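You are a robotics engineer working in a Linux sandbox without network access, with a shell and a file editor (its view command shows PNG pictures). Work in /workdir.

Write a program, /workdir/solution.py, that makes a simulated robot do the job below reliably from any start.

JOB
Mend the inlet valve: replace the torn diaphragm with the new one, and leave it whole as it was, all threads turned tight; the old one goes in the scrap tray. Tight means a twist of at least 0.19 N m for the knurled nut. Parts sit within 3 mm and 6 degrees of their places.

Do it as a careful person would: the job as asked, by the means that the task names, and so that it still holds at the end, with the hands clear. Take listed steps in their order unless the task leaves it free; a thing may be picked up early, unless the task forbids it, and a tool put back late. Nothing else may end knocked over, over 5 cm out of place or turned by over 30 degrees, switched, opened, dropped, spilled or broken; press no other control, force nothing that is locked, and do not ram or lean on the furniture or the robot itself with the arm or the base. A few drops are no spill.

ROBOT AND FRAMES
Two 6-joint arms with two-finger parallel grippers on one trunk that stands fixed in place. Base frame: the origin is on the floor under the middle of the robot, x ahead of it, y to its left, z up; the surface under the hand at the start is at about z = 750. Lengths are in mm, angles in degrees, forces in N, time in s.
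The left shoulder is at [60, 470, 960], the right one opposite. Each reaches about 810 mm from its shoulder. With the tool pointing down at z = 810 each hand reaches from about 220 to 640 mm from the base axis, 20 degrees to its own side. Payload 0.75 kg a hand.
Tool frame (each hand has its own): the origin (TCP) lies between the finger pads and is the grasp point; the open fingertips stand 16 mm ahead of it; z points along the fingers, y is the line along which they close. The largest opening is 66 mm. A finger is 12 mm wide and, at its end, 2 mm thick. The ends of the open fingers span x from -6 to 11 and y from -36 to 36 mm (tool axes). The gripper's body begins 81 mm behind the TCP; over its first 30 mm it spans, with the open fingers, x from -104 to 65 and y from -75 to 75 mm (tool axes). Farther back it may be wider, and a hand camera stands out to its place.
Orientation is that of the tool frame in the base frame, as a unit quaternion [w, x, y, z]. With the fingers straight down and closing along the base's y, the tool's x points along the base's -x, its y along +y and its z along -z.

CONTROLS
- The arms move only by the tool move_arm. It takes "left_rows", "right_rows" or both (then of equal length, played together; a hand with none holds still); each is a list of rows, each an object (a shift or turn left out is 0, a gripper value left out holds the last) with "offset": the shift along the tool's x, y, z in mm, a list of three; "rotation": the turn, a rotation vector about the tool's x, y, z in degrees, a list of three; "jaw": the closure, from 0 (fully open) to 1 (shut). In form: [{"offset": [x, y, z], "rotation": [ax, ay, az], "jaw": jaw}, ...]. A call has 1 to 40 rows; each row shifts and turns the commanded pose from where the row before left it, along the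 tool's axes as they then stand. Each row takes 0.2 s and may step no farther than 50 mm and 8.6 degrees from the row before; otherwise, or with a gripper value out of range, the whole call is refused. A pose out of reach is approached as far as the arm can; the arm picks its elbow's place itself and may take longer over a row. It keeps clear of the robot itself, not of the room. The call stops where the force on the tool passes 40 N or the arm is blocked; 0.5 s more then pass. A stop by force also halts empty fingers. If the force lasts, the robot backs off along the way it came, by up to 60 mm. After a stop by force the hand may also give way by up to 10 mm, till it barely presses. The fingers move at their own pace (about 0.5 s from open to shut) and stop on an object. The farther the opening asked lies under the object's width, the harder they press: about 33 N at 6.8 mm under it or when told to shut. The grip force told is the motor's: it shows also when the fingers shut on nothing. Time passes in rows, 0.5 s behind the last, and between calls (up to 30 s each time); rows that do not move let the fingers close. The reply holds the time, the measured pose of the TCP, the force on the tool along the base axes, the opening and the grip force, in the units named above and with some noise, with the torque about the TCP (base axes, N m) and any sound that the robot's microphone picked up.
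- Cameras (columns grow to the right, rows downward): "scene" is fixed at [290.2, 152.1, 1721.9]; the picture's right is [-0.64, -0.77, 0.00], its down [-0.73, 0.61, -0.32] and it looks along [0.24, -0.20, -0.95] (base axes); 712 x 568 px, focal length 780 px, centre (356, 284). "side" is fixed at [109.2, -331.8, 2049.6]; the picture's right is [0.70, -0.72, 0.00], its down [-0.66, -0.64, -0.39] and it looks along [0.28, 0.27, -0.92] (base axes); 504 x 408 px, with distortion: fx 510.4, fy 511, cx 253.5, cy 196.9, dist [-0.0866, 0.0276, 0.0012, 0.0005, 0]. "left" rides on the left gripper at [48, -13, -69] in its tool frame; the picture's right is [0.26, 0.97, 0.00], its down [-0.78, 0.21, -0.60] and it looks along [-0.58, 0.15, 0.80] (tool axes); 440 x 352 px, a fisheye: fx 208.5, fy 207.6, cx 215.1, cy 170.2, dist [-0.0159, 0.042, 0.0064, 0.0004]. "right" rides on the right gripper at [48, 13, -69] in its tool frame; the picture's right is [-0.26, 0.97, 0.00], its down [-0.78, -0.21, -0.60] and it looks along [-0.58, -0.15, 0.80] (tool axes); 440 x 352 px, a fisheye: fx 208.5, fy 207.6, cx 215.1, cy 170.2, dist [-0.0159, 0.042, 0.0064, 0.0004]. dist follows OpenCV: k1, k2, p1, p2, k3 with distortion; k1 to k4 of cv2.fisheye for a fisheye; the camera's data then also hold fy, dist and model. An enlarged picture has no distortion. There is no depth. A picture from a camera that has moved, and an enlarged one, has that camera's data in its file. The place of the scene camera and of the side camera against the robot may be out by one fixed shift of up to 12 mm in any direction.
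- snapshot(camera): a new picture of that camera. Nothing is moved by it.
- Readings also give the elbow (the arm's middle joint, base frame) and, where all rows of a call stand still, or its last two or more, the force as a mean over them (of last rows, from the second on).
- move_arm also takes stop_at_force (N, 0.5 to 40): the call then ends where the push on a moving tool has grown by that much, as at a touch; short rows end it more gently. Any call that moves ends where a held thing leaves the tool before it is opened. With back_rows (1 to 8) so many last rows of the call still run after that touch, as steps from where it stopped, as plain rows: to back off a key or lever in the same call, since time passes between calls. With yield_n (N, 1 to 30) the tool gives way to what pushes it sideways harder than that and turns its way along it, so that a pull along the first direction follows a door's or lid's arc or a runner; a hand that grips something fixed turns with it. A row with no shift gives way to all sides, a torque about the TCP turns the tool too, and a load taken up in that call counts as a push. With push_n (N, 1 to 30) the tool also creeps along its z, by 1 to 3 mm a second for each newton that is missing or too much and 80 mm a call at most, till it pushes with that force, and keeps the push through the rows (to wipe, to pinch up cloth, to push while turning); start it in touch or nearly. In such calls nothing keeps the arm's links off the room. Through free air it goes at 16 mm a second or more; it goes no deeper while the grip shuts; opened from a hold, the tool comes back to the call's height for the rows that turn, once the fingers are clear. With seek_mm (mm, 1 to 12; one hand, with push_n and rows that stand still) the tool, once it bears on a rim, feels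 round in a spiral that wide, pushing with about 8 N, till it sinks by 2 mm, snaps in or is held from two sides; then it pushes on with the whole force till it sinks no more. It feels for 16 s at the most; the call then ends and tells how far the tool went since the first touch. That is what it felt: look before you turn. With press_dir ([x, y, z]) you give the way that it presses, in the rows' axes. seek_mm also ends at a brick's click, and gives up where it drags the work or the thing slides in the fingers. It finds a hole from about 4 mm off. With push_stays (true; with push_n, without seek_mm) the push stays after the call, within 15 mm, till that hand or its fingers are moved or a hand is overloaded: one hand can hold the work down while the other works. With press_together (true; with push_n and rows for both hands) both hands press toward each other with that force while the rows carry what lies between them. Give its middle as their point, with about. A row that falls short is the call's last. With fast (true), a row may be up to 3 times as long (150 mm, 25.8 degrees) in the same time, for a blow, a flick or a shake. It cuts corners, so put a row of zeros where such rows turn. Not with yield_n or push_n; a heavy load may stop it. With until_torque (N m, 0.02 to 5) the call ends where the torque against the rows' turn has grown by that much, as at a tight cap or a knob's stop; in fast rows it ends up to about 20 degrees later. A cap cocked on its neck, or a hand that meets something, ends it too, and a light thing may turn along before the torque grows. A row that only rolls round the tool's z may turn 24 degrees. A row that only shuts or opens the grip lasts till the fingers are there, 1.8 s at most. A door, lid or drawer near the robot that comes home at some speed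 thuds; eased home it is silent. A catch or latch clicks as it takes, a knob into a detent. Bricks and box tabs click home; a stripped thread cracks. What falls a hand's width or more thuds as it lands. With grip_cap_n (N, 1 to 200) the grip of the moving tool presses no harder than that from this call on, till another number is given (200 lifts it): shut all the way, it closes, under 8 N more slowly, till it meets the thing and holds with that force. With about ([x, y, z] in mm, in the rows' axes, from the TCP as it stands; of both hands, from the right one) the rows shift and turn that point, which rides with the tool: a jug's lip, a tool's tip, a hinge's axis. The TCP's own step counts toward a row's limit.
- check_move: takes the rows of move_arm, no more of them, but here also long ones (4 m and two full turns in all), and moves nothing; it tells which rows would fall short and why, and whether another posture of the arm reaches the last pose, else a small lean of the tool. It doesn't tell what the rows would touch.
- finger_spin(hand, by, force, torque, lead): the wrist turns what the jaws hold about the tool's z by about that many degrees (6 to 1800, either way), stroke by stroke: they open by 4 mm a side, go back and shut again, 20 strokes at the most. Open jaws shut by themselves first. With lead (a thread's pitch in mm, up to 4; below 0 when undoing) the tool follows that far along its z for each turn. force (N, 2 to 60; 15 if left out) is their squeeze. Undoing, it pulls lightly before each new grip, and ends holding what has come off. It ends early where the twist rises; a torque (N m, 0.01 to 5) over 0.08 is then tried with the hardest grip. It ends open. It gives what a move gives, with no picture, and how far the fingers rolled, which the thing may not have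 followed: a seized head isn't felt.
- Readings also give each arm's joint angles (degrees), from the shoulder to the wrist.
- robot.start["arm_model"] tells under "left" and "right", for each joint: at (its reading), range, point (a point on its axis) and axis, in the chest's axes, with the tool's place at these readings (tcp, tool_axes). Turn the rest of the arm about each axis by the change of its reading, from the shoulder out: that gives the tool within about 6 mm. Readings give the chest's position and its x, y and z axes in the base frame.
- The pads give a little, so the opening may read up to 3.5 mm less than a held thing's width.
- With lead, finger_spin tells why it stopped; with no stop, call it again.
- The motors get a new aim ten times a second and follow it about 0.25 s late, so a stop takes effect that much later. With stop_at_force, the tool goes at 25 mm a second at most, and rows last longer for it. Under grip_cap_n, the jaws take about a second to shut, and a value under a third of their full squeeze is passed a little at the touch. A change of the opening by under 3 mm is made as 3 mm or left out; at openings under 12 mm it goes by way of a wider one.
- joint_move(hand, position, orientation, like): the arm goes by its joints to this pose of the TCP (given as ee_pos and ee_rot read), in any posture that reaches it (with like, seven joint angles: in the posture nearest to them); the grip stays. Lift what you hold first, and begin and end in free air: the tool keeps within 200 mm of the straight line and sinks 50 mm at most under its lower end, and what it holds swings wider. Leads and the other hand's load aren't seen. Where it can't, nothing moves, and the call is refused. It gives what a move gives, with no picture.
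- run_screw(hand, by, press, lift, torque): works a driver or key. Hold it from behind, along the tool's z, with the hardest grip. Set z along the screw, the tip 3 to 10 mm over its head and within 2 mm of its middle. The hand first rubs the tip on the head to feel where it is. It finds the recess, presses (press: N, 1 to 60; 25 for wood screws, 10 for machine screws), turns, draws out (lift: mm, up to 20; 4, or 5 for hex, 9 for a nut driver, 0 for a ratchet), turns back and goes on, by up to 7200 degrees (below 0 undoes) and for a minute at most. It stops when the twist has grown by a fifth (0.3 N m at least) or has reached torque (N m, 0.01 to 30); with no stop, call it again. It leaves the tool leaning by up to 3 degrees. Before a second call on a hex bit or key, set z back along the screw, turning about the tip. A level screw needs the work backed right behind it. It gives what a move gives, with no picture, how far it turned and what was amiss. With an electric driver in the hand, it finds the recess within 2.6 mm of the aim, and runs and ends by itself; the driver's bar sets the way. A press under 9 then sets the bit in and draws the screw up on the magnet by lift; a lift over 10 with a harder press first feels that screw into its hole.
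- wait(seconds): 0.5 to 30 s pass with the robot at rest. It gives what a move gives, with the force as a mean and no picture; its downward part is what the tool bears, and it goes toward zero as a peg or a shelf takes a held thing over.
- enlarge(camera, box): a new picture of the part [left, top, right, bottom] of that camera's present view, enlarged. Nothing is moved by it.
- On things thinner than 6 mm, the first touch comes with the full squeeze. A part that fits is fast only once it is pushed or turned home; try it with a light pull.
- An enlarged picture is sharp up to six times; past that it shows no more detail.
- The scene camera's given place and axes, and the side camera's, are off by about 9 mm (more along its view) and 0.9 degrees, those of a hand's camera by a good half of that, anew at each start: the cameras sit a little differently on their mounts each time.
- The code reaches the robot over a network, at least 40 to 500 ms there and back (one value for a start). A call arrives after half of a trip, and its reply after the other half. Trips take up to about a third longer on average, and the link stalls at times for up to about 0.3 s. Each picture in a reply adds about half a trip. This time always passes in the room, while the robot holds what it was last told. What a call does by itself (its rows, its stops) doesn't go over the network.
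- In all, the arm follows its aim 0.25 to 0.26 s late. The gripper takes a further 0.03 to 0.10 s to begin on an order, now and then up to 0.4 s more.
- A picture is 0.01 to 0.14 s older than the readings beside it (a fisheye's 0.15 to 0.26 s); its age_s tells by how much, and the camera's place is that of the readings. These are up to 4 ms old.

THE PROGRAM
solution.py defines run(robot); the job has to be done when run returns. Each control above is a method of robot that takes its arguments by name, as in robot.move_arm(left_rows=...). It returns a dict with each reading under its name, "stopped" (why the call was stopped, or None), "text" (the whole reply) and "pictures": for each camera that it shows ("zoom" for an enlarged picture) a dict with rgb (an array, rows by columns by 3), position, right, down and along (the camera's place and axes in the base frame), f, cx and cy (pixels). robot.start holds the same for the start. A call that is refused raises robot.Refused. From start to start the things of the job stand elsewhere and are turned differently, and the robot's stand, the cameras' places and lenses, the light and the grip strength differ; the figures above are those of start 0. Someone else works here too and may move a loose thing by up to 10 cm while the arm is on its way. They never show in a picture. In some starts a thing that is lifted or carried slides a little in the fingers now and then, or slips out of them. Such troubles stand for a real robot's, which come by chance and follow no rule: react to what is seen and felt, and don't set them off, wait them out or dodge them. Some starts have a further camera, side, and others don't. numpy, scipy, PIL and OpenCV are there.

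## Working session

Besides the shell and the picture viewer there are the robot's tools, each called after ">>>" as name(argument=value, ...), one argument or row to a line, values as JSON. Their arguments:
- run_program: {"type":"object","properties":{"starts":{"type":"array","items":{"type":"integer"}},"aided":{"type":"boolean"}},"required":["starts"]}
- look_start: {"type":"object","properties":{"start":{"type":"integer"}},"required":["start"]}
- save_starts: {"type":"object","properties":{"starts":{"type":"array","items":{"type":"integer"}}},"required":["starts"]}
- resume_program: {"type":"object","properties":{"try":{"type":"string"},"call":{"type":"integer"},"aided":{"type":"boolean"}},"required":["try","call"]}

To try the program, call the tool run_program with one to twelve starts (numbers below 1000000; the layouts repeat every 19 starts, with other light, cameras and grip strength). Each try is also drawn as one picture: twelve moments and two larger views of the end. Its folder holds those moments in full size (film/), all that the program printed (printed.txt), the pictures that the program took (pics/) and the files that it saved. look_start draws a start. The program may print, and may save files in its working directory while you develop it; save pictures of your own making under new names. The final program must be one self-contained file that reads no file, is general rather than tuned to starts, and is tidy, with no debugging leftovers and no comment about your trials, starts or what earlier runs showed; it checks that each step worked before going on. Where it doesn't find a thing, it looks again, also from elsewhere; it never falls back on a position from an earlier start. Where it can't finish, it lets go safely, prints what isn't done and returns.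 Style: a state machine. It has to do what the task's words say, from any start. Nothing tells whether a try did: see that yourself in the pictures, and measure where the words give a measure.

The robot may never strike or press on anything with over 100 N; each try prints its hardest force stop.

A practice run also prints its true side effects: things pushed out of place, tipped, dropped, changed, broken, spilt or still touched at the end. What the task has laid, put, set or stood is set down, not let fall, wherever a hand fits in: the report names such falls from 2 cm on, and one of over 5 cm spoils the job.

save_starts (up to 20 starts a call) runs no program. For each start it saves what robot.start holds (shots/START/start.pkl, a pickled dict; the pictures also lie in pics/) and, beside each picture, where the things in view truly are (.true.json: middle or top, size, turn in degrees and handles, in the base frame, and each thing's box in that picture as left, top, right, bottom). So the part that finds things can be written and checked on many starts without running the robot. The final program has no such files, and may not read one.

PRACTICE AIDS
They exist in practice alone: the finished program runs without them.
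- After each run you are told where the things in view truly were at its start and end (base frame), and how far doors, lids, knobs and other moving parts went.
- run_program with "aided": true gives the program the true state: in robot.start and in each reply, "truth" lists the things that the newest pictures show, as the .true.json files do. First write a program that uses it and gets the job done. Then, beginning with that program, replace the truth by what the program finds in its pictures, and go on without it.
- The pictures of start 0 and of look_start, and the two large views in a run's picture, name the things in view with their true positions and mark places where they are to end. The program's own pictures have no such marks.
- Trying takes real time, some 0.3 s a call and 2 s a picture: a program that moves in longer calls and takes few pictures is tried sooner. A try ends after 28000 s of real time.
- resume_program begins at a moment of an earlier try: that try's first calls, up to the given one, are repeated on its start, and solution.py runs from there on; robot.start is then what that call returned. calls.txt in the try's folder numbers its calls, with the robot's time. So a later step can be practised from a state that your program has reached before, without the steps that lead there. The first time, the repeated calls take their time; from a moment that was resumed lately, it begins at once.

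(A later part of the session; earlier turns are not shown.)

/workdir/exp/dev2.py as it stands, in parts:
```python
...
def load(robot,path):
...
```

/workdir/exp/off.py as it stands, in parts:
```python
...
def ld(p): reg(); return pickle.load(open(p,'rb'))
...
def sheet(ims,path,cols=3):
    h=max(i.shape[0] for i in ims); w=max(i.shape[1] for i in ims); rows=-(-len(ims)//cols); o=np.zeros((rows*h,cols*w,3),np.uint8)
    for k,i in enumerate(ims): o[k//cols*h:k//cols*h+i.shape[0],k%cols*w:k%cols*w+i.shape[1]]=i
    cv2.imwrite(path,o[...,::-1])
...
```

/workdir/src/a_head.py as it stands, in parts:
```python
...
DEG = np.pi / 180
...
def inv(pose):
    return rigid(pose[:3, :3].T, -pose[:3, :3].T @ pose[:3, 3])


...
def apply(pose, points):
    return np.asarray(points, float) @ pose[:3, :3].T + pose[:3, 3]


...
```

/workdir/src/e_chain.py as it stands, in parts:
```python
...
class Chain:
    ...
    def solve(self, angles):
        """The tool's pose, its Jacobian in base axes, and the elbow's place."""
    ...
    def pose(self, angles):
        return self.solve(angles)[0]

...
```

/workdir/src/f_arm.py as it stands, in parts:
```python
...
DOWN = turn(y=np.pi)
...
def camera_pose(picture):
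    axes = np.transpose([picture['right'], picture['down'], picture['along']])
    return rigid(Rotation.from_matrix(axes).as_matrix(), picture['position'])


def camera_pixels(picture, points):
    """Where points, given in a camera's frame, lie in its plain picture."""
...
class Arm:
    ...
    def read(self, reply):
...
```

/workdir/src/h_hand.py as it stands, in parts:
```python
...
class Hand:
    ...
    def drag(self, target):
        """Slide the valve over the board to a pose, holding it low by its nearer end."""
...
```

```bash
cd /workdir && cat exp/dev.py exp/dev2.py exp/tail.py exp/mock.py exp/off.py exp/e12.py exp/e11.py build.sh
```

```text
import pickle, sys
np.set_printoptions(precision=2,suppress=True,linewidth=200)
U=np.array([1,1,1,DEG,DEG,DEG])
class Link:
    """counts calls, logs pictures"""
    def __init__(s,robot,n=0): s.r=robot; s.n=n; s.start=robot.start; s.Refused=robot.Refused; s.last=robot.start
    def __getstate__(s): return {'n':s.n}
    def __setstate__(s,d): s.n=d['n']
    def __getattr__(s,k):
        if k.startswith('__') or k=='r': raise AttributeError(k)
        def f(**kw):
            s.n+=1; s.last=getattr(s.r,k)(**kw); return s.last
        return f
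def truth(link,name):
    return [t for t in link.last.get('truth',[]) if t['name']==name]
def tshow(link,*names):
    return '; '.join('%s %s y%s t%s'%(t['name'].split()[-1],t['centre'],t['yaw'],t['tilt']) for n in names for t in truth(link,n))
def corners(solids): return np.vstack([s.corners for s in solids])
def lean(pos,yaw,tilt):
    """tool at pos; yaw: direction of the tool's -x; tilt: fingers point that way"""
    return upright(*pos,yaw)@turn(y=-tilt)@DOWN
class S: pass
def reg():
    import types
    m=types.ModuleType(__name__); m.__dict__.update(globals()); sys.modules[__name__]=m
def save(W,name): W.log=LOG; reg(); pickle.dump(W,open(name+'.pkl','wb')); print('saved',name,'call',W.link.n)
def load(robot,path):
    reg(); W=pickle.load(open(path,'rb')); W.link.__init__(robot,W.link.n); W.shots=[]
    for a in W.arms.values():
        if not hasattr(a,'sag'): a.sag,a.friction=np.radians([0,-.6,-.2,0,0,0]),FRICTION.copy()
    return W
LOG=[]
_play=Arm.play
def _logged(self,aims,jaw=None,**o):
    q0,a0=self.angles,self.aim; r=_play(self,aims,jaw,**o); LOG.append((self.side,q0,a0,self.angles,self.aim,self.force,self.moment,len(aims),self.aim_known,self.reply['t']))
    if r: print('STOP',r[:90])
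    return r
Arm.play=_logged
def scene(W,arm):
    c=inv(arm.camera); return {k:(m,c@W.survey.valve@p) for k,(m,p) in W.on.items()}
def moved(solids,T):
    import copy
    out=[]
    for s in solids:
        s=copy.copy(s); s.corners=apply(T,s.corners); s.middle=apply(T,s.middle); s.normals=s.normals@T[:3,:3].T; s.offsets=s.offsets+s.normals@T[:3,3]; out.append(s)
    return out
def look_valve(W,arm,tag='',use=True):
    model=BODY+[s for m,p in W.on.values() for s in moved(m,p)]
    v=arm.picture(apply(inv(arm.camera)@W.survey.valve,corners(model)),margin=8+min(30,2*np.sqrt(W.survey.doubt(W.survey.valve_slopes(arm))[0,0])))
    W.survey.wander(arm); guess=inv(arm.camera)@W.survey.valve
    prior=W.survey.doubt(W.survey.valve_slopes(arm))*1.5+spread(.7,.7,.7,.3,.3,.3)
    oth=lambda p:[arm.fingers(),(BOARD,p)]+[(m,inv(arm.mount)@g) for m,g in getattr(arm,'held',[])]
    f=fit_model(v,model,guess,prior,oth(guess))
    for k in range(3):
        if f.share>0.85 or prior[0,0]<9: break
        g=fit_model(v,model,f.pose,spread(4,4,4,2,2,2),oth(f.pose))
        if g.share>f.share: f=g
    miss=W.survey.saw_valve(arm,f) if f.share>0.6 and use else np.zeros(6)
    W.shots.append(dict(tag=tag,rgb=arm.shot,pose=f.pose,cam=arm.camera,valve=W.survey.valve,mount=arm.mount,opening=arm.opening,truth=W.link.last.get('truth'),side=arm.side,q=arm.angles))
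    W.shots[-1].update(info=f.info,share=f.share,on=dict(W.on))
    if getattr(W,'loud',0): print('look',tag,'share %.2f n %d'%(f.share,f.count),'miss',miss/U)
    return f
def shoot(W,arm,pts,tag,margin=8):
    arm.picture(apply(inv(arm.camera),pts),margin)
    W.shots.append(dict(tag=tag,rgb=arm.shot,cam=arm.camera,valve=W.survey.valve,mount=arm.mount,opening=arm.opening,truth=W.link.last.get('truth'),side=arm.side,q=arm.angles))
def go(arm,T,jaw=None):
    arm.fix_aim(); return arm.swing_to(arm.lead(arm.angles_for(T)),jaw)
def servo(arm,T,n=5,tol=0.5,ztol=1.0,v=False):
    for i in range(n):
        g=pose_gap(arm.tool,T); goal=arm.angles_for(T)
        if v: print('   gap',g/U,'way',(goal-arm.angles)/DEG,'load',(arm.aim-arm.angles)/DEG,'sag',arm.sag[1:3]/DEG,arm.friction[1:3]/DEG)
        if np.hypot(*g[:2])<tol and abs(g[2])<ztol: break
        s=arm.step_to(T,pace=8)
        if s: print('STOP',s); break
    return pose_gap(arm.tool,T)/U
def roll(arm,deg,step=23.5):
    n=int(np.ceil(abs(deg)/step)); return [{'offset':[0,0,0],'rotation':[0,0,deg/n]} for i in range(n)]
def jawrow(op): return [{'jaw':float(np.clip(1-op/66,0,1))}]
def rows(arm,rws,**o):
    r=arm.read(arm.robot.move_arm(**{arm.side+'_rows':rws},**o)); arm.aim=arm.aim.copy(); arm.aim[5]+=sum(x.get('rotation',[0,0,0])[2] for x in rws)*DEG
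    if r['stopped']: arm.lose_aim(); print('STOPPED',r['stopped'])
    return r
def with_roll(arm,T,q6):
    q=arm.angles_for(T); q[5]=q6*DEG; return arm.chain.pose(q+arm.offsets)
def begin(robot):
    W=S(); W.link=Link(robot); W.arms={h:Arm(W.link,h) for h in('left','right')}; W.survey=Survey(list(W.arms.values())); W.shots=[]
    b=truth(W.link,'inlet valve body')[0]; W.survey.place_valve(upright(*b['centre'][:2],759,b['yaw']*DEG),spread(1,1,1,.1,.1,.5))
    W.on={'bonnet':(BONNET,shift(z=42)),'coil':(COIL,shift(z=65)),'yoke':(YOKE,shift(z=94.5)),'nutL':(NUT,shift(-38,0,102.3)),'nutR':(NUT,shift(38,0,102.3))}
    return W
def calibrate(W,arm):
    V=W.survey.valve; az=np.arctan2(*(V[:2,3]-arm.chain.shoulder[:2])[::-1]); d=np.linalg.norm(V[:2,3]-arm.chain.shoulder[:2])
    for back,z,yaw,tilt in((60,990,az/2,10),(40,940,0,0),(25,925,az,20),(10,930,az+.7*arm.sign*-1,15),(40,935,-az/1.5,-10),(45,925,0,25),(10,935,1.9,0),(10,935,-1.6,0),(0,930,-2.4*arm.sign,12)):
        for more in range(0,200,15):
            T=lean((*(V[:2,3]-back*np.array([np.cos(yaw),np.sin(yaw)])-more*np.array([np.cos(az),np.sin(az)])),z),yaw,tilt*DEG)
            q=arm.chain.angles(T,arm.angles)
            if q is not None and q[2]>35*DEG: break
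        if q is None or abs(wrap(q[5]))>168*DEG: continue
        go(arm,T); look_valve(W,arm,'cal')
    print('offsets',arm.offsets/DEG,'mount',arm.mount[:3,3],'sag',arm.sag/DEG,arm.friction/DEG)
def finger_shots(W,arm):
    for op in(62,40,22,6):
        arm.open_to(op); shoot(W,arm,apply(arm.tool,[[x,y*(op/2+8),z] for x in(-15,20) for y in(-1,1) for z in(22,-15)]),'finger')
def park(arm): go(arm,lean((330,arm.sign*430,1000),0,0))
def still(arm,n=2): return arm.play([arm.aim]*n,free=False)
def rise(arm,dz,pace=6,**o):
    T=shift(z=dz)@arm.tool; return arm.play(arm.line(arm.lead(arm.angles_for(T)),pace),**o)
def grip(arm,cap=200):
    arm.open_to(0,grip_cap_n=cap); print(' grip',arm.opening,arm.reply[arm.side+'_grip_force']); return arm.opening
def around(T,r=30,h=(0,30)): return apply(T,[[x,y,z] for x in(-r,r) for y in(-r,r) for z in h])
def carry(arm,T,zsafe=935):
    a=arm.tool.copy()
    if a[2,3]<zsafe-3: rise(arm,zsafe-a[2,3],pace=12)
    b=T.copy(); b[2,3]=zsafe; go(arm,b)
def setdown(arm,T,opening,more=4):
    carry(arm,T); servo(arm,shift(z=12)@T,n=2,tol=1.5,ztol=3)
    arm.step_to(shift(z=-more)@T,pace=4,free=False); print(' down at',(arm.tool[:3,3]-T[:3,3]),arm.force)
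    arm.play([arm.lead(arm.angles)],free=False); arm.open_to(opening); print(' open at',(arm.tool[:3,3]-T[:3,3])); rise(arm,45)
def undo(W,R,x,key,strokes=9):
    p=apply(W.survey.valve,[x,0,150]); go(R,with_roll(R,lean(p,0,0),135),jaw=38)
    for k in range(strokes):
        up=min(6,k*.745); W.on[key]=(NUT,shift(x,0,102.3+up))
        look_valve(W,R,'s%d'%k); p=apply(W.survey.valve,[x,0,122.5+up]); g=servo(R,with_roll(R,lean(p,0,0),135),n=6,tol=.8,ztol=1.5)
        if abs(g[2])>2.8: print('servo',g)
        R.open_to(0); R.roll_to(-135*DEG); W.survey.jolt()
        if k<strokes-1: R.open_to(38); R.roll_to(135*DEG)
def vgrasp(W,pos,yaw,tilt=0): return W.survey.valve@lean(pos,yaw*DEG,tilt*DEG)
def fetch(W,R,pos,yaw,opening,cap=200,tilt=0,above=30):
    carry(R,vgrasp(W,pos,yaw,tilt)); R.open_to(opening); look_valve(W,R,'pre'); servo(R,shift(z=above)@vgrasp(W,pos,yaw,tilt),n=2); look_valve(W,R,'pre2')
    print(' servo',servo(R,vgrasp(W,pos,yaw,tilt),tol=.8,ztol=1.5)); look_valve(W,R,'pre3'); grip(R,cap); W.survey.jolt()
def views(W,R,T,r,h,tag,poses=((0,0,20),(-70,0,0),(50,15,30)),up=45):
    for yaw,tilt,back in poses:
        go(R,lean(T[:3,3]+[-back,0,h[1]+up],yaw*DEG,tilt*DEG)); shoot(W,R,around(T,r,h),tag)
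def note(W,arm,tag,**k):
    W.shots.append(dict(tag=tag,rgb=arm.shot,cam=arm.camera,valve=W.survey.valve,mount=arm.mount,opening=arm.opening,truth=W.link.last.get('truth'),side=arm.side,q=arm.angles,**k))
def look_held(W,arm,solids,G,prior,oth=()):
    g=inv(arm.mount)@G; v=arm.picture(apply(g,corners(solids)),20)
    f=fit_model(v,solids,g,prior,[arm.fingers()]+[(m,inv(arm.camera)@p) for m,p in oth]); note(W,arm,'held',pose=f.pose); G2=arm.mount@f.pose
    print(' held share %.2f'%f.share,to_vector(inv(G)@G2)/U); return G2
def look_thing(W,arm,solids,T,prior,oth=(),tag='thing'):
    g=inv(arm.camera)@T; v=arm.picture(apply(g,corners(solids)),10+4*np.sqrt(prior[0,0])); g=inv(arm.camera)@T
    f=fit_model(v,solids,g,prior,[arm.fingers()]+[(m,inv(arm.mount)@p) for m,p in getattr(arm,'held',[])]+[(m,inv(arm.camera)@p) for m,p in oth]); note(W,arm,tag,pose=f.pose,share=f.share)
    return arm.camera@f.pose,f.share
def sync(arm): arm.aim_known=False; arm.fix_aim()

TRACE=[]; SHOTS=[]
def tr(*a):
    TRACE.append(' '.join(str(x) for x in a))
def _wrap(cls,name,after):
    f=getattr(cls,name)
    def g(self,*a,**k):
        r=f(self,*a,**k); after(self,r,*a,**k); return r
    setattr(cls,name,g)
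_fit=fit_model; LAST={}
def fit_model(view,solids,guess,prior,others=()):
    f=_fit(view,solids,guess,prior,others); LAST.update(fit=f,guess=guess,solids=solids,prior=prior,others=others); return f
def _seen(what):
    def after(self,r,arm,part=None,*a,**k):
        f=LAST['fit']; nm=what if part is None else part.name+('@hand' if part.host is arm else '')
        tr('  see#%d'%len(SHOTS),nm,r,'%.2f n%d'%(f.share,f.count),(to_vector(inv(LAST['guess'])@f.pose)/U).round(1))
        ok,jpg=cv2.imencode('.jpg',arm.shot['rgb'],[1,95])
        SHOTS.append(dict(tag=nm,pic={**arm.shot,'rgb':None},jpg=jpg,call=arm.robot.n,truth=arm.robot.last.get('truth'),cam=arm.camera,mount=arm.mount,**LAST))
    return after
_wrap(Bench,'see_valve',_seen('valve')); _wrap(Bench,'see_part',_seen('')); _wrap(Bench,'see_fingers',_seen('fingers'))
_wrap(Arm,'settle',lambda s,r,*a,**k:tr('  settle',r.round(1),'call',s.robot.n))
_wrap(Arm,'poise',lambda s,r,pose,*a,**k:tr('  poise',pose_gap(s.chain.pose(s.swung(s.angles,pose[2,3])+s.offsets),pose)[:2].round(1),'up %.1f'%(s.tool[2,3]-pose[2,3]),'call',s.robot.n))
_wrap(Arm,'dip',lambda s,r,h:tr('  dip lag %.1f'%(s.tool[2,3]-h),'F %.1f'%s.force[2]))
_wrap(Arm,'sink',lambda s,r,pose,*a,**k:tr('  sink left %.1f'%r,pose_gap(pose,s.tool)[:2].round(1),'F %.1f'%s.force[2]))
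_wrap(Arm,'open_to',lambda s,r,o,**k:tr('  jaw',o,s.opening,r or ''))
for _n in('pick','set_down','insert'):
    def _mk(n):
        f=getattr(Hand,n)
        def g(self,part,*a,**k):
            tr(n.upper(),part.name,'call',self.arm.robot.n); return f(self,part,*a,**k)
        setattr(Hand,n,g)
    _mk(_n)
def dump():
    open('trace.txt','w').write('\n'.join(TRACE)+'\n'); reg(); pickle.dump(SHOTS,open('shots.pkl','wb'))
_load=load
def load(robot,path):
    W=_load(robot,path)
    for a in W.arms.values(): a.chain.roll_way=np.sign(a.chain.axes[5]@a.chain.tool[:3,2])
    if hasattr(W,'bench'):
        fresh=Bench(W.survey)
        for p,q in zip(W.bench.parts,fresh.parts): p.__dict__.update({k:v for k,v in q.__dict__.items() if k not in('host','local')})
    if type(robot).__name__=='Mock': robot.adopt(W)
    return W

_run=run
def run(robot):
    import traceback
    try: _run(robot)
    except Exception as e:
        tb=traceback.extract_tb(e.__traceback__); print('CRASH',repr(e)[:200],' < '.join('%s:%d'%(f.name,f.lineno) for f in tb[::-1]))
    dump()
# dry test of solution.py: perfect arms, fits return their guess.  python3 exp/mock.py [start]
import sys,pickle,os,numpy as np
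os.makedirs('/tmp/mock',exist_ok=True); os.chdir('/tmp/mock')
G={'__name__':'<run_path>'}; exec(compile(open('/workdir/solution.py').read(),'solution.py','exec'),G); globals().update({k:v for k,v in G.items() if not k.startswith('__')})
class Mock:
    class Refused(Exception): pass
    def __init__(s,k):
        s.start=pickle.load(open(f'/workdir/shots/{k}/start.pkl','rb')); s.arms={h:Arm(s,h) for h in('left','right')}; s.q={h:a.angles for h,a in s.arms.items()}; s.op={h:66. for h in s.q}; s.t=0
    def adopt(s,W):
        for h,a in W.arms.items(): s.arms[h].chain=a.chain; s.arms[h].mount=a.told_mount; s.q[h]=a.aim.copy(); s.op[h]=a.opening
    def reply(s,**k):
        r=dict(t=s.t,stopped=None,text='',truth=[],**k)
        for h,q in s.q.items():
            p=s.arms[h].chain.pose(q); x,y,z,w=Rotation.from_matrix(p[:3,:3]).as_quat()
            r.update({h+'_ee_pos':p[:3,3],h+'_ee_rot':[w,x,y,z],h+'_joint angles':np.insert(np.degrees(q),2,0),h+'_opening':s.op[h],h+'_wrist_force':np.zeros(3),h+'_moment':np.zeros(3),h+'_grip_force':0})
        return r
    def move_arm(s,**k):
        for h in s.q:
            rows=k.get(h+'_rows',[]); assert len(rows)<=40; s.t+=len(rows)*.2+.35
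            for r in rows:
                o,t=np.array(r.get('offset',[0,0,0.])),np.radians(r.get('rotation',[0,0,0.])); ch=s.arms[h].chain
                assert np.linalg.norm(o)<=50 and np.linalg.norm(t)<=(8.6 if t[:2].any() else 24)*DEG,r
                q=ch.angles(ch.pose(s.q[h])@from_vector(np.r_[o,t]),s.q[h]); assert q is not None,'reach'; s.q[h]=q
                if 'jaw' in r: s.op[h]=66*(1-r['jaw'])
        return s.reply()
    def joint_move(s,hand,like,**k): s.q[hand]=np.radians(np.delete(like,2)); s.t+=.9; return s.reply()
    def wait(s,seconds): return s.reply()
    def cam(s,c):
        if c not in s.q: return dict(s.start['pictures'][c])
        p=s.arms[c].chain.pose(s.q[c])@s.arms[c].mount
        return {**s.start['pictures'][c],'position':p[:3,3],'right':p[:3,0],'down':p[:3,1],'along':p[:3,2]}
    def snapshot(s,camera): return {'pictures':{camera:s.cam(camera)}}
    def enlarge(s,camera,box): assert box[2]>box[0] and box[3]>box[1]; s.t+=.5; return {'pictures':{'zoom':s.cam(camera)}}
G['_fit' if '_fit' in G else 'fit_model']=lambda v,m,g,p,o=():G['Fit'](g,np.diag([9,9,9,1e4,1e4,1e4]),.9,200)
G['Hand'].holds=lambda s,p:True
if os.path.exists('/workdir/exp/mockpatch.py'): exec(open('/workdir/exp/mockpatch.py').read())
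for k in sys.argv[1:] or [4]:
    M=Mock(k); G['run'](M); print('mock',k,'t %.0f'%M.t)
# offline: gives all src + dev names, and ld(path)
import glob,os
os.environ['OMP_NUM_THREADS']='1'
_n=__name__; __name__='<run_path>'
for _f in sorted(glob.glob('/workdir/src/[a-z]_*.py'))+['/workdir/exp/dev.py','/workdir/exp/dev2.py']: exec(compile(open(_f).read(),_f,'exec'))
def ld(p): reg(); return pickle.load(open(p,'rb'))
def overlay(pic,scene,scale=2,col=(255,0,255),only=99):
    v=View(pic); im=cv2.resize(pic['rgb'],None,fx=scale,fy=scale,interpolation=cv2.INTER_CUBIC)
    for i,(m,p) in enumerate(scene[:only]):
        import copy
        mm=[copy.copy(s) for s in m]
        for s in mm: s.fit=True
        e=Edges(v,mm,p,[x for j,x in enumerate(scene) if j!=i],spacing=3,guard=1.0)
        for q in (v.project(apply(p,e.points))+.5)*scale-.5: cv2.circle(im,(int(round(q[0]*8)),int(round(q[1]*8))),5,col,-1,cv2.LINE_AA,3)
    return im
def sheet(ims,path,cols=3):
    h=max(i.shape[0] for i in ims); w=max(i.shape[1] for i in ims); rows=-(-len(ims)//cols); o=np.zeros((rows*h,cols*w,3),np.uint8)
    for k,i in enumerate(ims): o[k//cols*h:k//cols*h+i.shape[0],k%cols*w:k%cols*w+i.shape[1]]=i
    cv2.imwrite(path,o[...,::-1])
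def geofit(obs,build,P,free,iters=3,width=2.0,fixpose=False,verbose=True):
    """obs: list of dict(view,pose,others,key,prior,guess); build(P,key)->solids"""
    for it in range(iters):
        keys={o['key'] for o in obs}
        base={k:build(P,k) for k in keys}
        pert={n:{k:build({**P,n:P[n]+0.05},k) for k in keys} for n in free}
        H=np.zeros((len(free),)*2);g=np.zeros(len(free));store=[];res=[]
        for o in obs:
            v=o['view'];S=base[o['key']]; e=Edges(v,S,o['pose'],o['others'])
            if len(e.points)<10: store.append(None); continue
            px,J=edge_slopes(v,e,o['pose']); off,w=edge_offsets(v,e,px,width*1.5)
            w=np.minimum(w/0.4,1)/(1+(off/width)**2)**2/1.5**2; res.append(off[w>0.1])
            G=np.zeros((len(px),len(free))); si=e.origin[:,0].astype(int)
            for j,n in enumerate(free):
                for s in np.unique(si):
                    m=si==s; C=pert[n][o['key']][s].corners; a=C[e.origin[m,1].astype(int)]; b=C[e.origin[m,2].astype(int)]
                    G[m,j]=np.sum((a+e.origin[m,3:4]*(b-a)-e.points[m])*J[m,:3],1)/0.05
            F=np.linalg.inv(o['prior']); A=J.T@(w[:,None]*J)+F; B=J.T@(w[:,None]*G); a=J.T@(w*off)-F@to_vector(inv(o['guess'])@o['pose'])
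            Ai=np.linalg.inv(A); H+=G.T@(w[:,None]*G)-B.T@Ai@B; g+=G.T@(w*off)-B.T@Ai@a; store.append((Ai,B,a))
        H+=np.eye(len(free))*1.0
        d=np.linalg.solve(H,g)
        for n,x in zip(free,d): P[n]+=x
        for o,s in zip(obs,store):
            if s: o['pose']=o['pose']@from_vector(s[0]@(s[2]-s[1]@d))
    sd=np.sqrt(np.diag(np.linalg.inv(H)))
    if verbose: print('med res %.2f'%np.median(np.abs(np.concatenate(res))),' '.join('%s=%.2f(%.2f)'%(n,P[n],s) for n,s in zip(free,sd)))
def pic_of(s): return {**s['pic'],'rgb':cv2.imdecode(s['jpg'],1)}
def show(run,ids,cols=4,scale=.75):
    S=ld(f'/workdir/runs/{run}/shots.pkl')
    ims=[cv2.resize(overlay(pic_of(S[i]),[(S[i]['solids'],S[i]['fit'].pose)]+list(S[i]['others']),1,only=1),None,fx=scale,fy=scale,interpolation=cv2.INTER_AREA) for i in ids]
    for i,im in zip(ids,ims): cv2.putText(im,str(i),(3,14),0,.5,(0,255,0),1)
    sheet(ims,'/tmp/o.png',min(cols,len(ims))); return S

def run(robot):
    W=load(robot,'/workdir/runs/007_start4/cal.pkl'); L,R=W.arms['left'],W.arms['right']
    B=W.bench=Bench(W.survey); H=W.hand=Hand(R,B); B.board=upright(456,-36,759,-100*DEG)
    try:
        V=W.survey.valve.copy()
        for T in(shift(-50,-20)@V,V):
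            n=len(LOG); H.drag(T); print(to_vector(inv(T)@W.survey.valve)/U,tshow(W.link,'inlet valve body'),len(LOG)-n)
            for l in LOG[n:][14:-3:3]: print('  ',R.chain.pose(l[3]+R.offsets)[:3,3].round(),((l[4]-l[3])/DEG).round(1),l[5].round())
    finally:
        save(W,'end')

def run(robot):
    W=load(robot,'/workdir/runs/025_start4/a.pkl'); L,R=W.arms['left'],W.arms['right']; B,H=W.bench,W.hand
    d=W.survey.valve[:3,3]-[426,-95,759]
    try:
        H.pick(B.old,(15,195)); H.set_down(B.old,[shift(*d)@upright(290,-60,750,y*DEG) for y in range(0,360,30)]); save(W,'b')
        H.go_over(R.tool); R.travel(lean((400,-110,930),-1.3,0)); shoot(W,R,around(W.survey.valve,50,(30,45)),'empty'); H.pick(B.new,range(0,360,30))
        yaw=(yaw_of(R.tool@DOWN)-yaw_of(B.pose(B.new)))/DEG
        H.insert(B.new,W.survey,(15-yaw,195-yaw),5); H.let_go(B.new,W.survey); H.look(B.new,.7); save(W,'c')
        for p,turns in((B.bonnet,(0,180)),(B.coil,(0,)),(B.yoke,(0,180))):
            H.go_over(B.pose(p)@H.grasp_on(p,p.yaws[0]*DEG)); H.look(p,5,5); H.look(p,3,3)
            H.pick(p,p.yaws); H.insert(p,W.survey,turns,4); H.let_go(p,W.survey); B.see_valve(R); H.look(p,1.5); tr('LOCAL',to_vector(p.local)/U); save(W,p.name)
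    finally:
        save(W,'end')
#!/bin/bash
# usage: build.sh exp_script  (dev)  -> solution.py ;  build.sh  (final)
cd /workdir
if [ -z "$1" ]; then cat src/[a-z]_*.py > solution.py; else cat src/[a-z]_*.py exp/dev.py exp/dev2.py $1 exp/tail.py > solution.py; fi
python3 -m py_compile solution.py
```

```bash
cd /workdir && cat runs/036_start4/trace.txt; cat runs/036_start4/printed.txt | head -40; tail -25 runs/036_start4/calls.txt | cut -c1-220; cat > /tmp/a.py <<'E'
exec(open('/workdir/exp/off.py').read())
W=ld('/workdir/runs/036_start4/end.pkl'); R=W.arms['right']
for l in W.log[-26:]:
    print(R.chain.pose(l[3]+R.offsets)[:3,3].round(),((l[4]-l[3])/DEG).round(1),l[5].round(),l[7],l[8],l[9])
E
python3 /tmp/a.py
```

```text
  settle [-0.2  0.7  0.3] call 50
  see#0 valve True 0.87 n417 [-0.2  0.6  0.1 -0.1  0.1 -0.1]
  settle [0.8 0.  0.2] call 52
  see#1 valve True 0.82 n398 [-0.5  0.4 -0.1 -0.   0.1 -0.1]
  settle [ 0.1 -0.3 -0.8] call 54
  see#2 valve True 0.80 n326 [ 0.  -0.1 -0.4 -0.  -0.  -0. ]
  settle [0.  1.  0.3] call 56
  jaw 0 56.0 
  jaw 66.0 65.8 
  see#3 valve True 0.86 n388 [ 0.  -0.1  1.4 -0.  -0.1 -0.2]
  settle [ 0.1 -0.6  0.7] call 89
  see#4 valve True 0.89 n428 [-0.3  0.3 -0.4 -0.  -0.  -0. ]
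  settle [ 0.5 -0.9 -0.5] call 91
  see#5 valve True 0.84 n407 [-0.   0.3 -0.4 -0.  -0.  -0. ]
  settle [-0.  -0.2  0.5] call 93
  see#6 valve True 0.84 n325 [ 0.1  0.1 -0.7  0.  -0.1  0. ]
  settle [-1.  -0.6 -0.9] call 95
  jaw 0 56.0 
  jaw 66.0 65.8 
  see#7 valve True 0.88 n392 [-0.3  0.2  0.7 -0.  -0.  -0.2]
[ 3.56 -2.76  0.13  0.07  0.01 -0.09] body [376.0, -119.0, 816.0] y-89.0 t0 33
   [ 397. -155.  803.] [ 1.8 -1.3  1.5 -0.4  1.  -1.4] [23. 15. -1.]
   [ 385. -161.  803.] [ 2.5 -1.2  1.4 -0.2  1.  -2.9] [23. 14.  0.]
   [ 379. -162.  803.] [ 3.7 -1.   1.3  0.5  1.3 -3.8] [23.  7.  0.]
   [ 374. -162.  803.] [ 4.4 -0.6  0.8  0.7  0.5  0.3] [20.  1.  3.]
   [ 373. -161.  803.] [ 4.6 -0.1 -0.1  1.6  0.4  1.8] [  6. -12.   5.]
   [ 373. -162.  803.] [ 0.1 -0.8 -0.4  0.3 -0.1  0.1] [-6. -5. -4.]
STOP stopped in row 2 (right hand): the force on the tool passed its limit at 40 N (the reading
[ 23.58 -51.73   0.09   0.09  -0.     1.02] body [378.0, -119.0, 816.0] y-87.0 t0 14
saved end call 104
80 100.0 s move_arm
81 101.8 s move_arm
82 102.8 s move_arm
83 104.5 s move_arm
84 105.9 s move_arm
85 106.1 s enlarge
86 107.3 s move_arm
87 108.2 s joint_move
88 109.7 s move_arm
89 111.3 s move_arm
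90 111.4 s enlarge
91 113.2 s move_arm
92 113.4 s enlarge
93 115.2 s move_arm
94 115.3 s enlarge
95 116.9 s move_arm
96 118.5 s move_arm
97 119.5 s move_arm
98 120.6 s move_arm
99 121.7 s move_arm
100 122.9 s move_arm
101 124.0 s move_arm
102 125.7 s move_arm
103 127.1 s move_arm
104 127.3 s enlarge
[ 374. -162.  803.] [ 4.  -0.9  1.2  0.5  0.8 -2.1] [20.  5.  1.] 1 True 94.0
[ 374. -162.  803.] [ 4.3 -0.9  1.1  0.6  0.4 -0.8] [20.  2.  1.] 1 True 94.8
[ 374. -162.  803.] [ 4.4 -0.6  0.8  0.7  0.5  0.3] [20.  1.  3.] 1 True 95.7
[ 373. -162.  803.] [ 4.5 -0.5  0.5  1.1  0.5  1.1] [12. -7.  3.] 1 True 96.6
[ 373. -162.  803.] [ 4.6 -0.3  0.2  1.4  0.5  1.9] [13. -6.  2.] 1 True 97.4
[ 372. -161.  803.] [ 4.6 -0.1 -0.1  1.6  0.4  1.8] [  6. -12.   5.] 1 True 98.3
[ 372. -161.  803.] [ 4.7  0.  -0.4  1.8  0.2  1.9] [  4. -15.   6.] 1 True 99.1
[ 372. -161.  803.] [ 4.7  0.2 -0.6  1.9 -0.   1.8] [ -5. -20.   8.] 1 True 100.0
[ 372. -162.  804.] [ 0.1 -0.8 -0.4  0.3 -0.1  0.1] [-6. -5. -4.] 6 True 101.8
[ 373. -161.  804.] [ 0.1 -0.8 -0.4  0.3  0.2 -0.2] [ 0. -0. -1.] 1 True 102.8
[ 373. -169.  832.] [-0.  -1.9  0.2 -0.2 -0.2  0.3] [ 8.  7. -6.] 5 True 104.5
[ 373. -185.  895.] [-0.3 -1.8 -0.5  0.2 -0.  -0.5] [ 2.  1. -8.] 4 True 105.9
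[ 371. -187.  924.] [-0.1 -1.3 -1.  -0.   0.2  0. ] [ 2.  1. -7.] 2 True 107.3
[ 371. -188.  921.] [-0.  -1.7 -0.1  0.1 -0.1 -0. ] [10.  8. -1.] 4 True 109.7
[ 371. -186.  895.] [ 0.1 -0.2 -0.3  0.2  0.2 -0.1] [1. 0. 5.] 5 True 111.3
[ 371. -177.  862.] [ 0.  -0.1 -0.3  0.2  0.1 -0.2] [2. 0. 5.] 5 True 113.2
[ 372. -169.  828.] [ 0.1 -0.1 -0.4 -0.   0.2  0.3] [-0. -0.  5.] 5 True 115.2
[ 373. -162.  804.] [ 0.1 -0.1 -0.9  0.2 -0.  -0.1] [-5. -4.  4.] 4 True 116.9
[ 372. -161.  804.] [ 0.  -0.1 -0.9  0.1 -0.1 -0.1] [-7. -6.  6.] 1 True 118.5
[ 373. -161.  804.] [-0.1  0.4 -1.7  0.3 -0.2 -0.5] [-17. -15.  11.] 2 True 119.5
[ 374. -161.  803.] [-0.3  0.3 -1.7  0.8 -1.5 -0.7] [-23. -20.  19.] 2 True 120.6
[ 374. -161.  804.] [0. 0. 0. 0. 0. 0.] [ 0. -0.  1.] 2 False 121.7
[ 375. -161.  804.] [-0.  -0.8 -0.6  0.3  0.2  0.3] [ 4.  2. -9.] 2 False 122.9
[ 375. -160.  804.] [-0.  -0.8 -0.6  0.   0.3  0. ] [ 3.  2. -6.] 1 False 124.0
[ 376. -166.  838.] [-0.1 -1.  -0.2 -0.3 -0.1 -0. ] [ 4.  4. -7.] 5 False 125.7
[ 379. -181.  906.] [ 0.  -0.9 -0.9 -0.6  0.7  0.3] [ 2.  2. -8.] 4 False 127.1
```

View /workdir/start0/pics/000_scene.png

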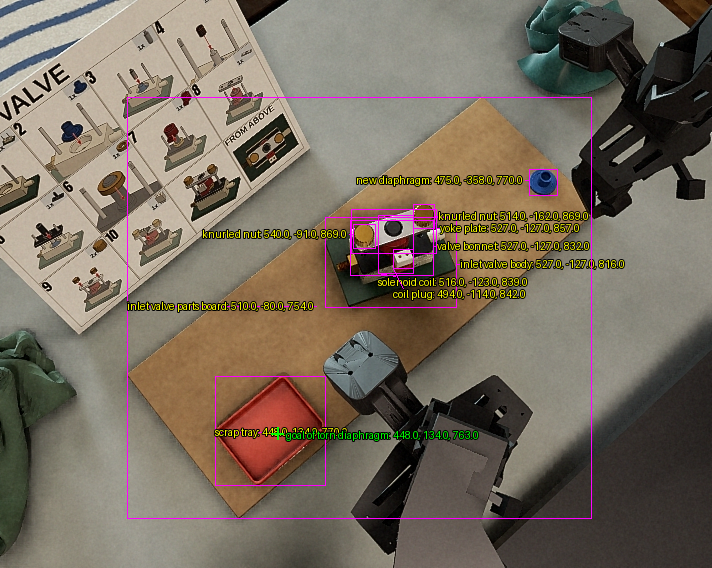

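```bash
cd /workdir && cat > /tmp/a.py <<'E'
exec(open('/workdir/exp/off.py').read())
W=ld('/workdir/runs/036_start4/end.pkl'); R=W.arms['right']
X=[];Y=[]
for l in W.log:
    if not l[8]: continue
    J=R.chain.solve(l[3])[1]
    tau=-J.T@np.r_[l[5],l[6]*1000]/1000
    X.append((l[4]-l[3])/DEG);Y.append(tau)
X=np.array(X);Y=np.array(Y)
for j in range(6):
    A=np.c_[X[:,j],np.ones(len(X))]; c=np.linalg.lstsq(A,Y[:,j],rcond=None)[0]
    print(j,'Nm/deg %.3f off %.2f'%tuple(c),'zero at %.2f'%(-c[1]/c[0]),'res %.3f'%np.std(A@c-Y[:,j]))
for l,y in zip(W.log[8:],Y[8:]):
    print(R.chain.pose(l[3]+R.offsets)[:3,3].round(),((l[4]-l[3])/DEG).round(1),l[5].round(),l[6].round(2))
E
python3 /tmp/a.py; cat > /tmp/b.py <<'E'
import json,glob,numpy as np
for k in range(19):
    T={}
    for f in glob.glob(f'/workdir/shots/{k}/pics/*.true.json'):
        for t in json.load(open(f))['things']: T.setdefault(t['name'],[]).append(t)
    if k==0: print({n:v[0] for n,v in T.items() if n in('inlet valve parts board','scrap tray')}, list(T))
    b=T['inlet valve body'][0]; a=np.radians(b['yaw']); c=np.array(b['centre'][:2]); u=np.array([np.cos(a),np.sin(a)])
    d={s:max(np.linalg.norm(c+x*u-[60,y]) for x in(-38,38)) for s,y in(('L',470),('R',-470))}
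    bo=T['inlet valve parts board'][0]; ab=np.radians(bo['yaw']); Rm=np.array([[np.cos(ab),np.sin(ab)],[-np.sin(ab),np.cos(ab)]])
    loc=lambda n:(Rm@(np.array(T[n][0]['centre'][:2])-bo['centre'][:2])).round() if n in T else None
    print(k,'valve',c,b['yaw'],{s:round(v) for s,v in d.items()},'board',bo['centre'][:2],bo['yaw'],'loc v',loc('inlet valve body'),'tray',loc('scrap tray'),T['scrap tray'][0]['yaw'],'new',loc('new diaphragm'),T['new diaphragm'][0]['centre'] if 'new diaphragm' in T else None)
E
python3 /tmp/b.py
```

```text
0 Nm/deg 1.264 off 0.02 zero at -0.01 res 0.413
1 Nm/deg 0.194 off 2.25 zero at -11.56 res 1.948
2 Nm/deg 5.635 off 2.27 zero at -0.40 res 1.280
3 Nm/deg 1.284 off -0.23 zero at 0.18 res 0.213
4 Nm/deg 4.053 off 0.17 zero at -0.04 res 1.160
5 Nm/deg 0.184 off 0.03 zero at -0.17 res 0.092
[ 421. -140.  804.] [ 0.7 -1.1  1.  -0.4  1.2 -0.8] [18. 14. -1.] [-0.19  0.04 -0.2 ]
[ 418. -142.  803.] [ 0.8 -1.3  1.3 -0.5  1.3 -1.4] [16. 12.  0.] [ 0.58 -1.07 -0.7 ]
[ 413. -146.  803.] [ 1.  -1.2  1.1 -0.4  1.2 -0.8] [22. 17.  0.] [-0.07  0.12 -0.25]
[ 409. -148.  804.] [ 1.1 -1.2  1.2 -0.2  1.2 -1.3] [22. 16.  0.] [-0.21  0.2  -0.16]
[ 404. -151.  804.] [ 1.2 -1.1  1.1  0.1  1.3 -1.9] [22. 16.  1.] [-0.28  0.13 -0.19]
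[ 400. -154.  804.] [ 1.5 -1.2  1.2 -0.3  1.2 -1.4] [23. 16.  0.] [-0.39  0.18 -0.17]
[ 397. -155.  804.] [ 1.8 -1.3  1.5 -0.4  1.  -1.4] [23. 15. -1.] [ 0.01  0.14 -0.28]
[ 392. -158.  803.] [ 1.9 -1.2  1.3 -0.3  1.  -1.8] [22. 16. -0.] [-0.28  0.26 -0.25]
[ 388. -160.  804.] [ 2.2 -1.1  1.4 -0.2  1.  -2.2] [23. 14.  0.] [-0.38  0.35 -0.3 ]
[ 384. -161.  803.] [ 2.5 -1.2  1.4 -0.2  1.  -2.9] [23. 14.  0.] [-0.07  0.22 -0.46]
[ 381. -163.  803.] [ 2.9 -1.   1.2  0.   1.1 -3.7] [21. 10. -0.] [ 0.15  0.3  -0.64]
[ 378. -163.  804.] [ 3.3 -0.9  1.2  0.3  1.3 -3.7] [23. 11.  0.] [-0.28  0.35 -0.52]
[ 378. -163.  804.] [ 3.7 -1.   1.3  0.5  1.3 -3.8] [23.  7.  0.] [ 0.26 -0.1  -0.63]
[ 374. -162.  803.] [ 4.  -0.9  1.2  0.5  0.8 -2.1] [20.  5.  1.] [-0.04  0.03 -0.27]
[ 374. -162.  803.] [ 4.3 -0.9  1.1  0.6  0.4 -0.8] [20.  2.  1.] [-0.02  0.55 -0.06]
[ 374. -162.  803.] [ 4.4 -0.6  0.8  0.7  0.5  0.3] [20.  1.  3.] [-0.4  0.8  0.2]
[ 373. -162.  803.] [ 4.5 -0.5  0.5  1.1  0.5  1.1] [12. -7.  3.] [0.11 0.31 0.15]
[ 373. -162.  803.] [ 4.6 -0.3  0.2  1.4  0.5  1.9] [13. -6.  2.] [-0.29  0.17  0.39]
[ 372. -161.  803.] [ 4.6 -0.1 -0.1  1.6  0.4  1.8] [  6. -12.   5.] [ 0.19 -1.47  0.06]
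[ 372. -161.  803.] [ 4.7  0.  -0.4  1.8  0.2  1.9] [  4. -15.   6.] [-0.32 -1.23  0.22]
[ 372. -161.  803.] [ 4.7  0.2 -0.6  1.9 -0.   1.8] [ -5. -20.   8.] [ 0.11 -1.52  0.1 ]
[ 372. -162.  804.] [ 0.1 -0.8 -0.4  0.3 -0.1  0.1] [-6. -5. -4.] [ 0.77 -0.58 -0.19]
[ 373. -161.  804.] [ 0.1 -0.8 -0.4  0.3  0.2 -0.2] [ 0. -0. -1.] [-0.18  0.19  0.13]
[ 373. -169.  832.] [-0.  -1.9  0.2 -0.2 -0.2  0.3] [ 8.  7. -6.] [ 0.21 -0.18 -0.12]
[ 373. -185.  895.] [-0.3 -1.8 -0.5  0.2 -0.  -0.5] [ 2.  1. -8.] [ 0.22 -0.14 -0.08]
[ 371. -187.  924.] [-0.1 -1.3 -1.  -0.   0.2  0. ] [ 2.  1. -7.] [ 0.19 -0.16 -0.07]
[ 371. -188.  921.] [-0.  -1.7 -0.1  0.1 -0.1 -0. ] [10.  8. -1.] [-0.27  0.18  0.11]
[ 371. -186.  895.] [ 0.1 -0.2 -0.3  0.2  0.2 -0.1] [1. 0. 5.] [-0.23  0.15  0.1 ]
[ 371. -177.  862.] [ 0.  -0.1 -0.3  0.2  0.1 -0.2] [2. 0. 5.] [-0.19  0.19  0.12]
[ 372. -169.  828.] [ 0.1 -0.1 -0.4 -0.   0.2  0.3] [-0. -0.  5.] [-0.21  0.18  0.16]
[ 373. -162.  804.] [ 0.1 -0.1 -0.9  0.2 -0.  -0.1] [-5. -4.  4.] [-0.22  0.19  0.12]
[ 372. -161.  804.] [ 0.  -0.1 -0.9  0.1 -0.1 -0.1] [-7. -6.  6.] [ 0.07 -0.04 -0.05]
[ 373. -161.  804.] [-0.1  0.4 -1.7  0.3 -0.2 -0.5] [-17. -15.  11.] [ 0.33 -0.79 -0.35]
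[ 374. -161.  803.] [-0.3  0.3 -1.7  0.8 -1.5 -0.7] [-23. -20.  19.] [-0.11 -0.65 -0.14]
{'scrap tray': {'name': 'scrap tray', 'centre': [448.0, 134.0, 770.0], 'size': [110.0, 85.0, 22.0], 'yaw': -89.0, 'tilt': 0, 'foot_top_z': [759.0, 781.0], 'box': [188, 167, 236, 213]}, 'inlet valve parts board': {'name': 'inlet valve parts board', 'centre': [510.0, -80.0, 754.0], 'size': [620.0, 230.0, 9.0], 'yaw': -89.0, 'tilt': 0, 'foot_top_z': [750.0, 759.0], 'box': [183, 132, 401, 342]}} ['inlet valve body', 'new diaphragm', 'valve bonnet', 'solenoid coil', 'yoke plate', 'coil plug', 'knurled nut', 'inlet scrap', 'scrap tray', 'inlet valve parts board']
0 valve [ 527. -127.] -110.0 {'L': 779, 'R': 611} board [510.0, -80.0] -89.0 loc v [47. 16.] tray [-215.  -58.] -89.0 new [277. -40.] [475.0, -358.0, 770.0]
1 valve [ 471. -135.] -66.0 {'L': 769, 'R': 541} board [491.0, -70.0] -86.0 loc v [ 63. -24.] tray [-216.  -59.] -86.0 new [260. -46.] [463.0, -333.0, 770.0]
2 valve [471. -48.] -44.0 {'L': 699, 'R': 590} board [476.0, -27.0] -88.0 loc v [21. -6.] tray [-216.  -58.] -88.0 new [200. -10.] [473.0, -227.0, 770.0]
3 valve [ 486. -199.] -98.0 {'L': 822, 'R': 530} board [514.0, -128.0] -87.0 loc v [ 69. -32.] tray [-215.  -60.] -87.0 new [243.   9.] [536.0, -370.0, 770.0]
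4 valve [428. -96.] -89.0 {'L': 708, 'R': 552} board [456.0, -36.0] -100.0 loc v [ 64. -17.] tray [-215.  -59.] -100.0 new [202. -10.] [411.0, -233.0, 770.0]
5 valve [448. -82.] -87.0 {'L': 707, 'R': 575} board [470.0, -58.0] -97.0 loc v [ 27. -19.] tray [-214.  -62.] -97.0 new [162. -32.] [418.0, -215.0, 770.0]
6 valve [ 491. -140.] -83.0 {'L': 781, 'R': 563} board [498.0, -108.0] -96.0 loc v [33. -4.] tray [-216.  -58.] -96.0 new [166. -60.] [421.0, -267.0, 770.0]
7 valve [457.  55.] -91.0 {'L': 602, 'R': 689} board [470.0, 25.0] -93.0 loc v [-29. -15.] tray [-216.  -58.] -93.0 new [215. -48.] [411.0, -187.0, 770.0]
8 valve [ 567. -200.] -128.0 {'L': 851, 'R': 609} board [560.0, -130.0] -90.0 loc v [70.  7.] tray [-215.  -60.] -90.0 new [ 149. -125.] [435.0, -279.0, 767.0]
9 valve [469.  47.] -75.0 {'L': 622, 'R': 683} board [498.0, 52.0] -96.0 loc v [  8. -28.] tray [-215.  -62.] -96.0 new [174.   2.] [482.0, -121.0, 770.0]
10 valve [438. -17.] -96.0 {'L': 644, 'R': 622} board [471.0, -71.0] -92.0 loc v [-53. -35.] tray [-215.  -62.] -92.0 new [136. -13.] [453.0, -206.0, 770.0]
11 valve [476.  47.] -102.0 {'L': 615, 'R': 698} board [500.0, -11.0] -87.0 loc v [-59. -21.] tray [-214.  -61.] -87.0 new [145. -87.] [421.0, -160.0, 770.0]
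12 valve [479. -56.] -72.0 {'L': 708, 'R': 607} board [487.0, -23.0] -83.0 loc v [ 32. -12.] tray [-215.  -60.] -83.0 new [243. -17.] [500.0, -266.0, 770.0]
13 valve [ 492. -106.] -116.0 {'L': 738, 'R': 600} board [507.0, -130.0] -90.0 loc v [-24. -15.] tray [-215.  -59.] -90.0 new [246. -20.] [487.0, -376.0, 770.0]
14 valve [501. -84.] -128.0 {'L': 718, 'R': 623} board [511.0, -41.0] -90.0 loc v [ 43. -10.] tray [-215.  -59.] -90.0 new [225. -45.] [466.0, -266.0, 770.0]
15 valve [437. -82.] -88.0 {'L': 701, 'R': 568} board [466.0, -23.0] -92.0 loc v [ 60. -27.] tray [-215.  -62.] -92.0 new [176. -35.] [425.0, -198.0, 770.0]
16 valve [445. -32.] -76.0 {'L': 668, 'R': 606} board [471.0, 24.0] -89.0 loc v [ 56. -27.] tray [-215.  -59.] -89.0 new [-111.  -58.] [411.0, 134.0, 770.0]
17 valve [ 536. -127.] -114.0 {'L': 782, 'R': 620} board [510.0, -80.0] -90.0 loc v [47. 26.] tray [-131.  -57.] -12.0 new [219.   2.] [512.0, -299.0, 770.0]
18 valve [462. -31.] -72.0 {'L': 678, 'R': 615} board [461.0, -24.0] -90.0 loc v [7. 1.] tray [-215.  -60.] -90.0 new [239.  -0.] [461.0, -263.0, 770.0]
```

```bash
cd /workdir
cat > /tmp/a.py <<'E'
exec(open('/workdir/exp/off.py').read())
ims=[]
for k in range(19):
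    S=pickle.load(open(f'/workdir/shots/{k}/start.pkl','rb'))
    P=S['pictures']; print(k,[(c,np.round(P[c]['position']).astype(int).tolist(),round(P[c]['f']),P[c]['rgb'].shape[:2],P[c].get('model')) for c in P if c in('scene','side')])
    p=P['scene']; X,Y=np.meshgrid(np.arange(800,100,-4.),np.arange(620,-620,-4.),indexing='ij')
    px=np.float32(camera_pixels(p,apply(inv(camera_pose(p)),np.dstack([X,Y,0*X+755]))))
    im=cv2.remap(cv2.GaussianBlur(p['rgb'],(0,0),1),px[...,0],px[...,1],1); cv2.putText(im,str(k),(3,14),0,.5,(0,255,0),1); ims.append(im)
sheet(ims,'/tmp/o.png',4)
E
python3 /tmp/a.py
```

```text
0 [('scene', [290, 152, 1722], 780, (568, 712), None), ('side', [109, -332, 2050], 510, (408, 504), 'radial')]
1 [('scene', [972, 193, 1547], 589, (568, 712), None), ('side', [183, -66, 1756], 474, (408, 504), 'radial')]
2 [('scene', [191, -607, 1394], 686, (568, 712), None), ('side', [267, 215, 1684], 404, (408, 504), 'radial')]
3 [('scene', [302, 552, 1325], 673, (568, 712), None), ('side', [317, 28, 1718], 466, (408, 504), 'radial')]
4 [('scene', [133, -640, 1385], 780, (568, 712), None), ('side', [444, 125, 1759], 360, (408, 504), 'radial')]
5 [('scene', [854, 395, 1450], 721, (568, 712), None), ('side', [226, 239, 1665], 438, (408, 504), 'radial')]
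6 [('scene', [182, 519, 1350], 695, (568, 712), None), ('side', [288, -51, 1691], 467, (408, 504), 'radial')]
7 [('scene', [103, -895, 1583], 780, (568, 712), None), ('side', [598, 115, 1758], 449, (408, 504), 'radial')]
8 [('scene', [351, 581, 1316], 696, (568, 712), None), ('side', [247, -149, 1695], 510, (408, 504), 'radial')]
9 [('scene', [123, 1010, 1534], 780, (568, 712), None), ('side', [322, 34, 1720], 416, (408, 504), 'radial')]
10 [('scene', [389, 730, 1346], 667, (568, 712), None), ('side', [249, 2, 1750], 418, (408, 504), 'radial')]
11 [('scene', [198, 633, 1337], 759, (568, 712), None), ('side', [523, 49, 1695], 405, (408, 504), 'radial')]
12 [('scene', [315, -553, 1516], 710, (568, 712), None), ('side', [295, 138, 1700], 364, (408, 504), 'radial')]
13 [('scene', [303, -738, 1438], 708, (568, 712), None), ('side', [244, -147, 1714], 472, (408, 504), 'radial')]
14 [('scene', [61, 866, 1579], 780, (568, 712), None), ('side', [306, 170, 1722], 457, (408, 504), 'radial')]
15 [('scene', [2, 897, 1562], 780, (568, 712), None), ('side', [285, 84, 1737], 470, (408, 504), 'radial')]
16 [('scene', [-614, -714, 1736], 780, (568, 712), None), ('side', [286, 172, 1701], 510, (408, 504), 'radial')]
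17 [('scene', [215, 458, 1376], 716, (568, 712), None), ('side', [171, -160, 1644], 510, (408, 504), 'radial')]
18 [('scene', [-94, 401, 1426], 780, (568, 712), None), ('side', [221, -12, 1740], 449, (408, 504), 'radial')]
```

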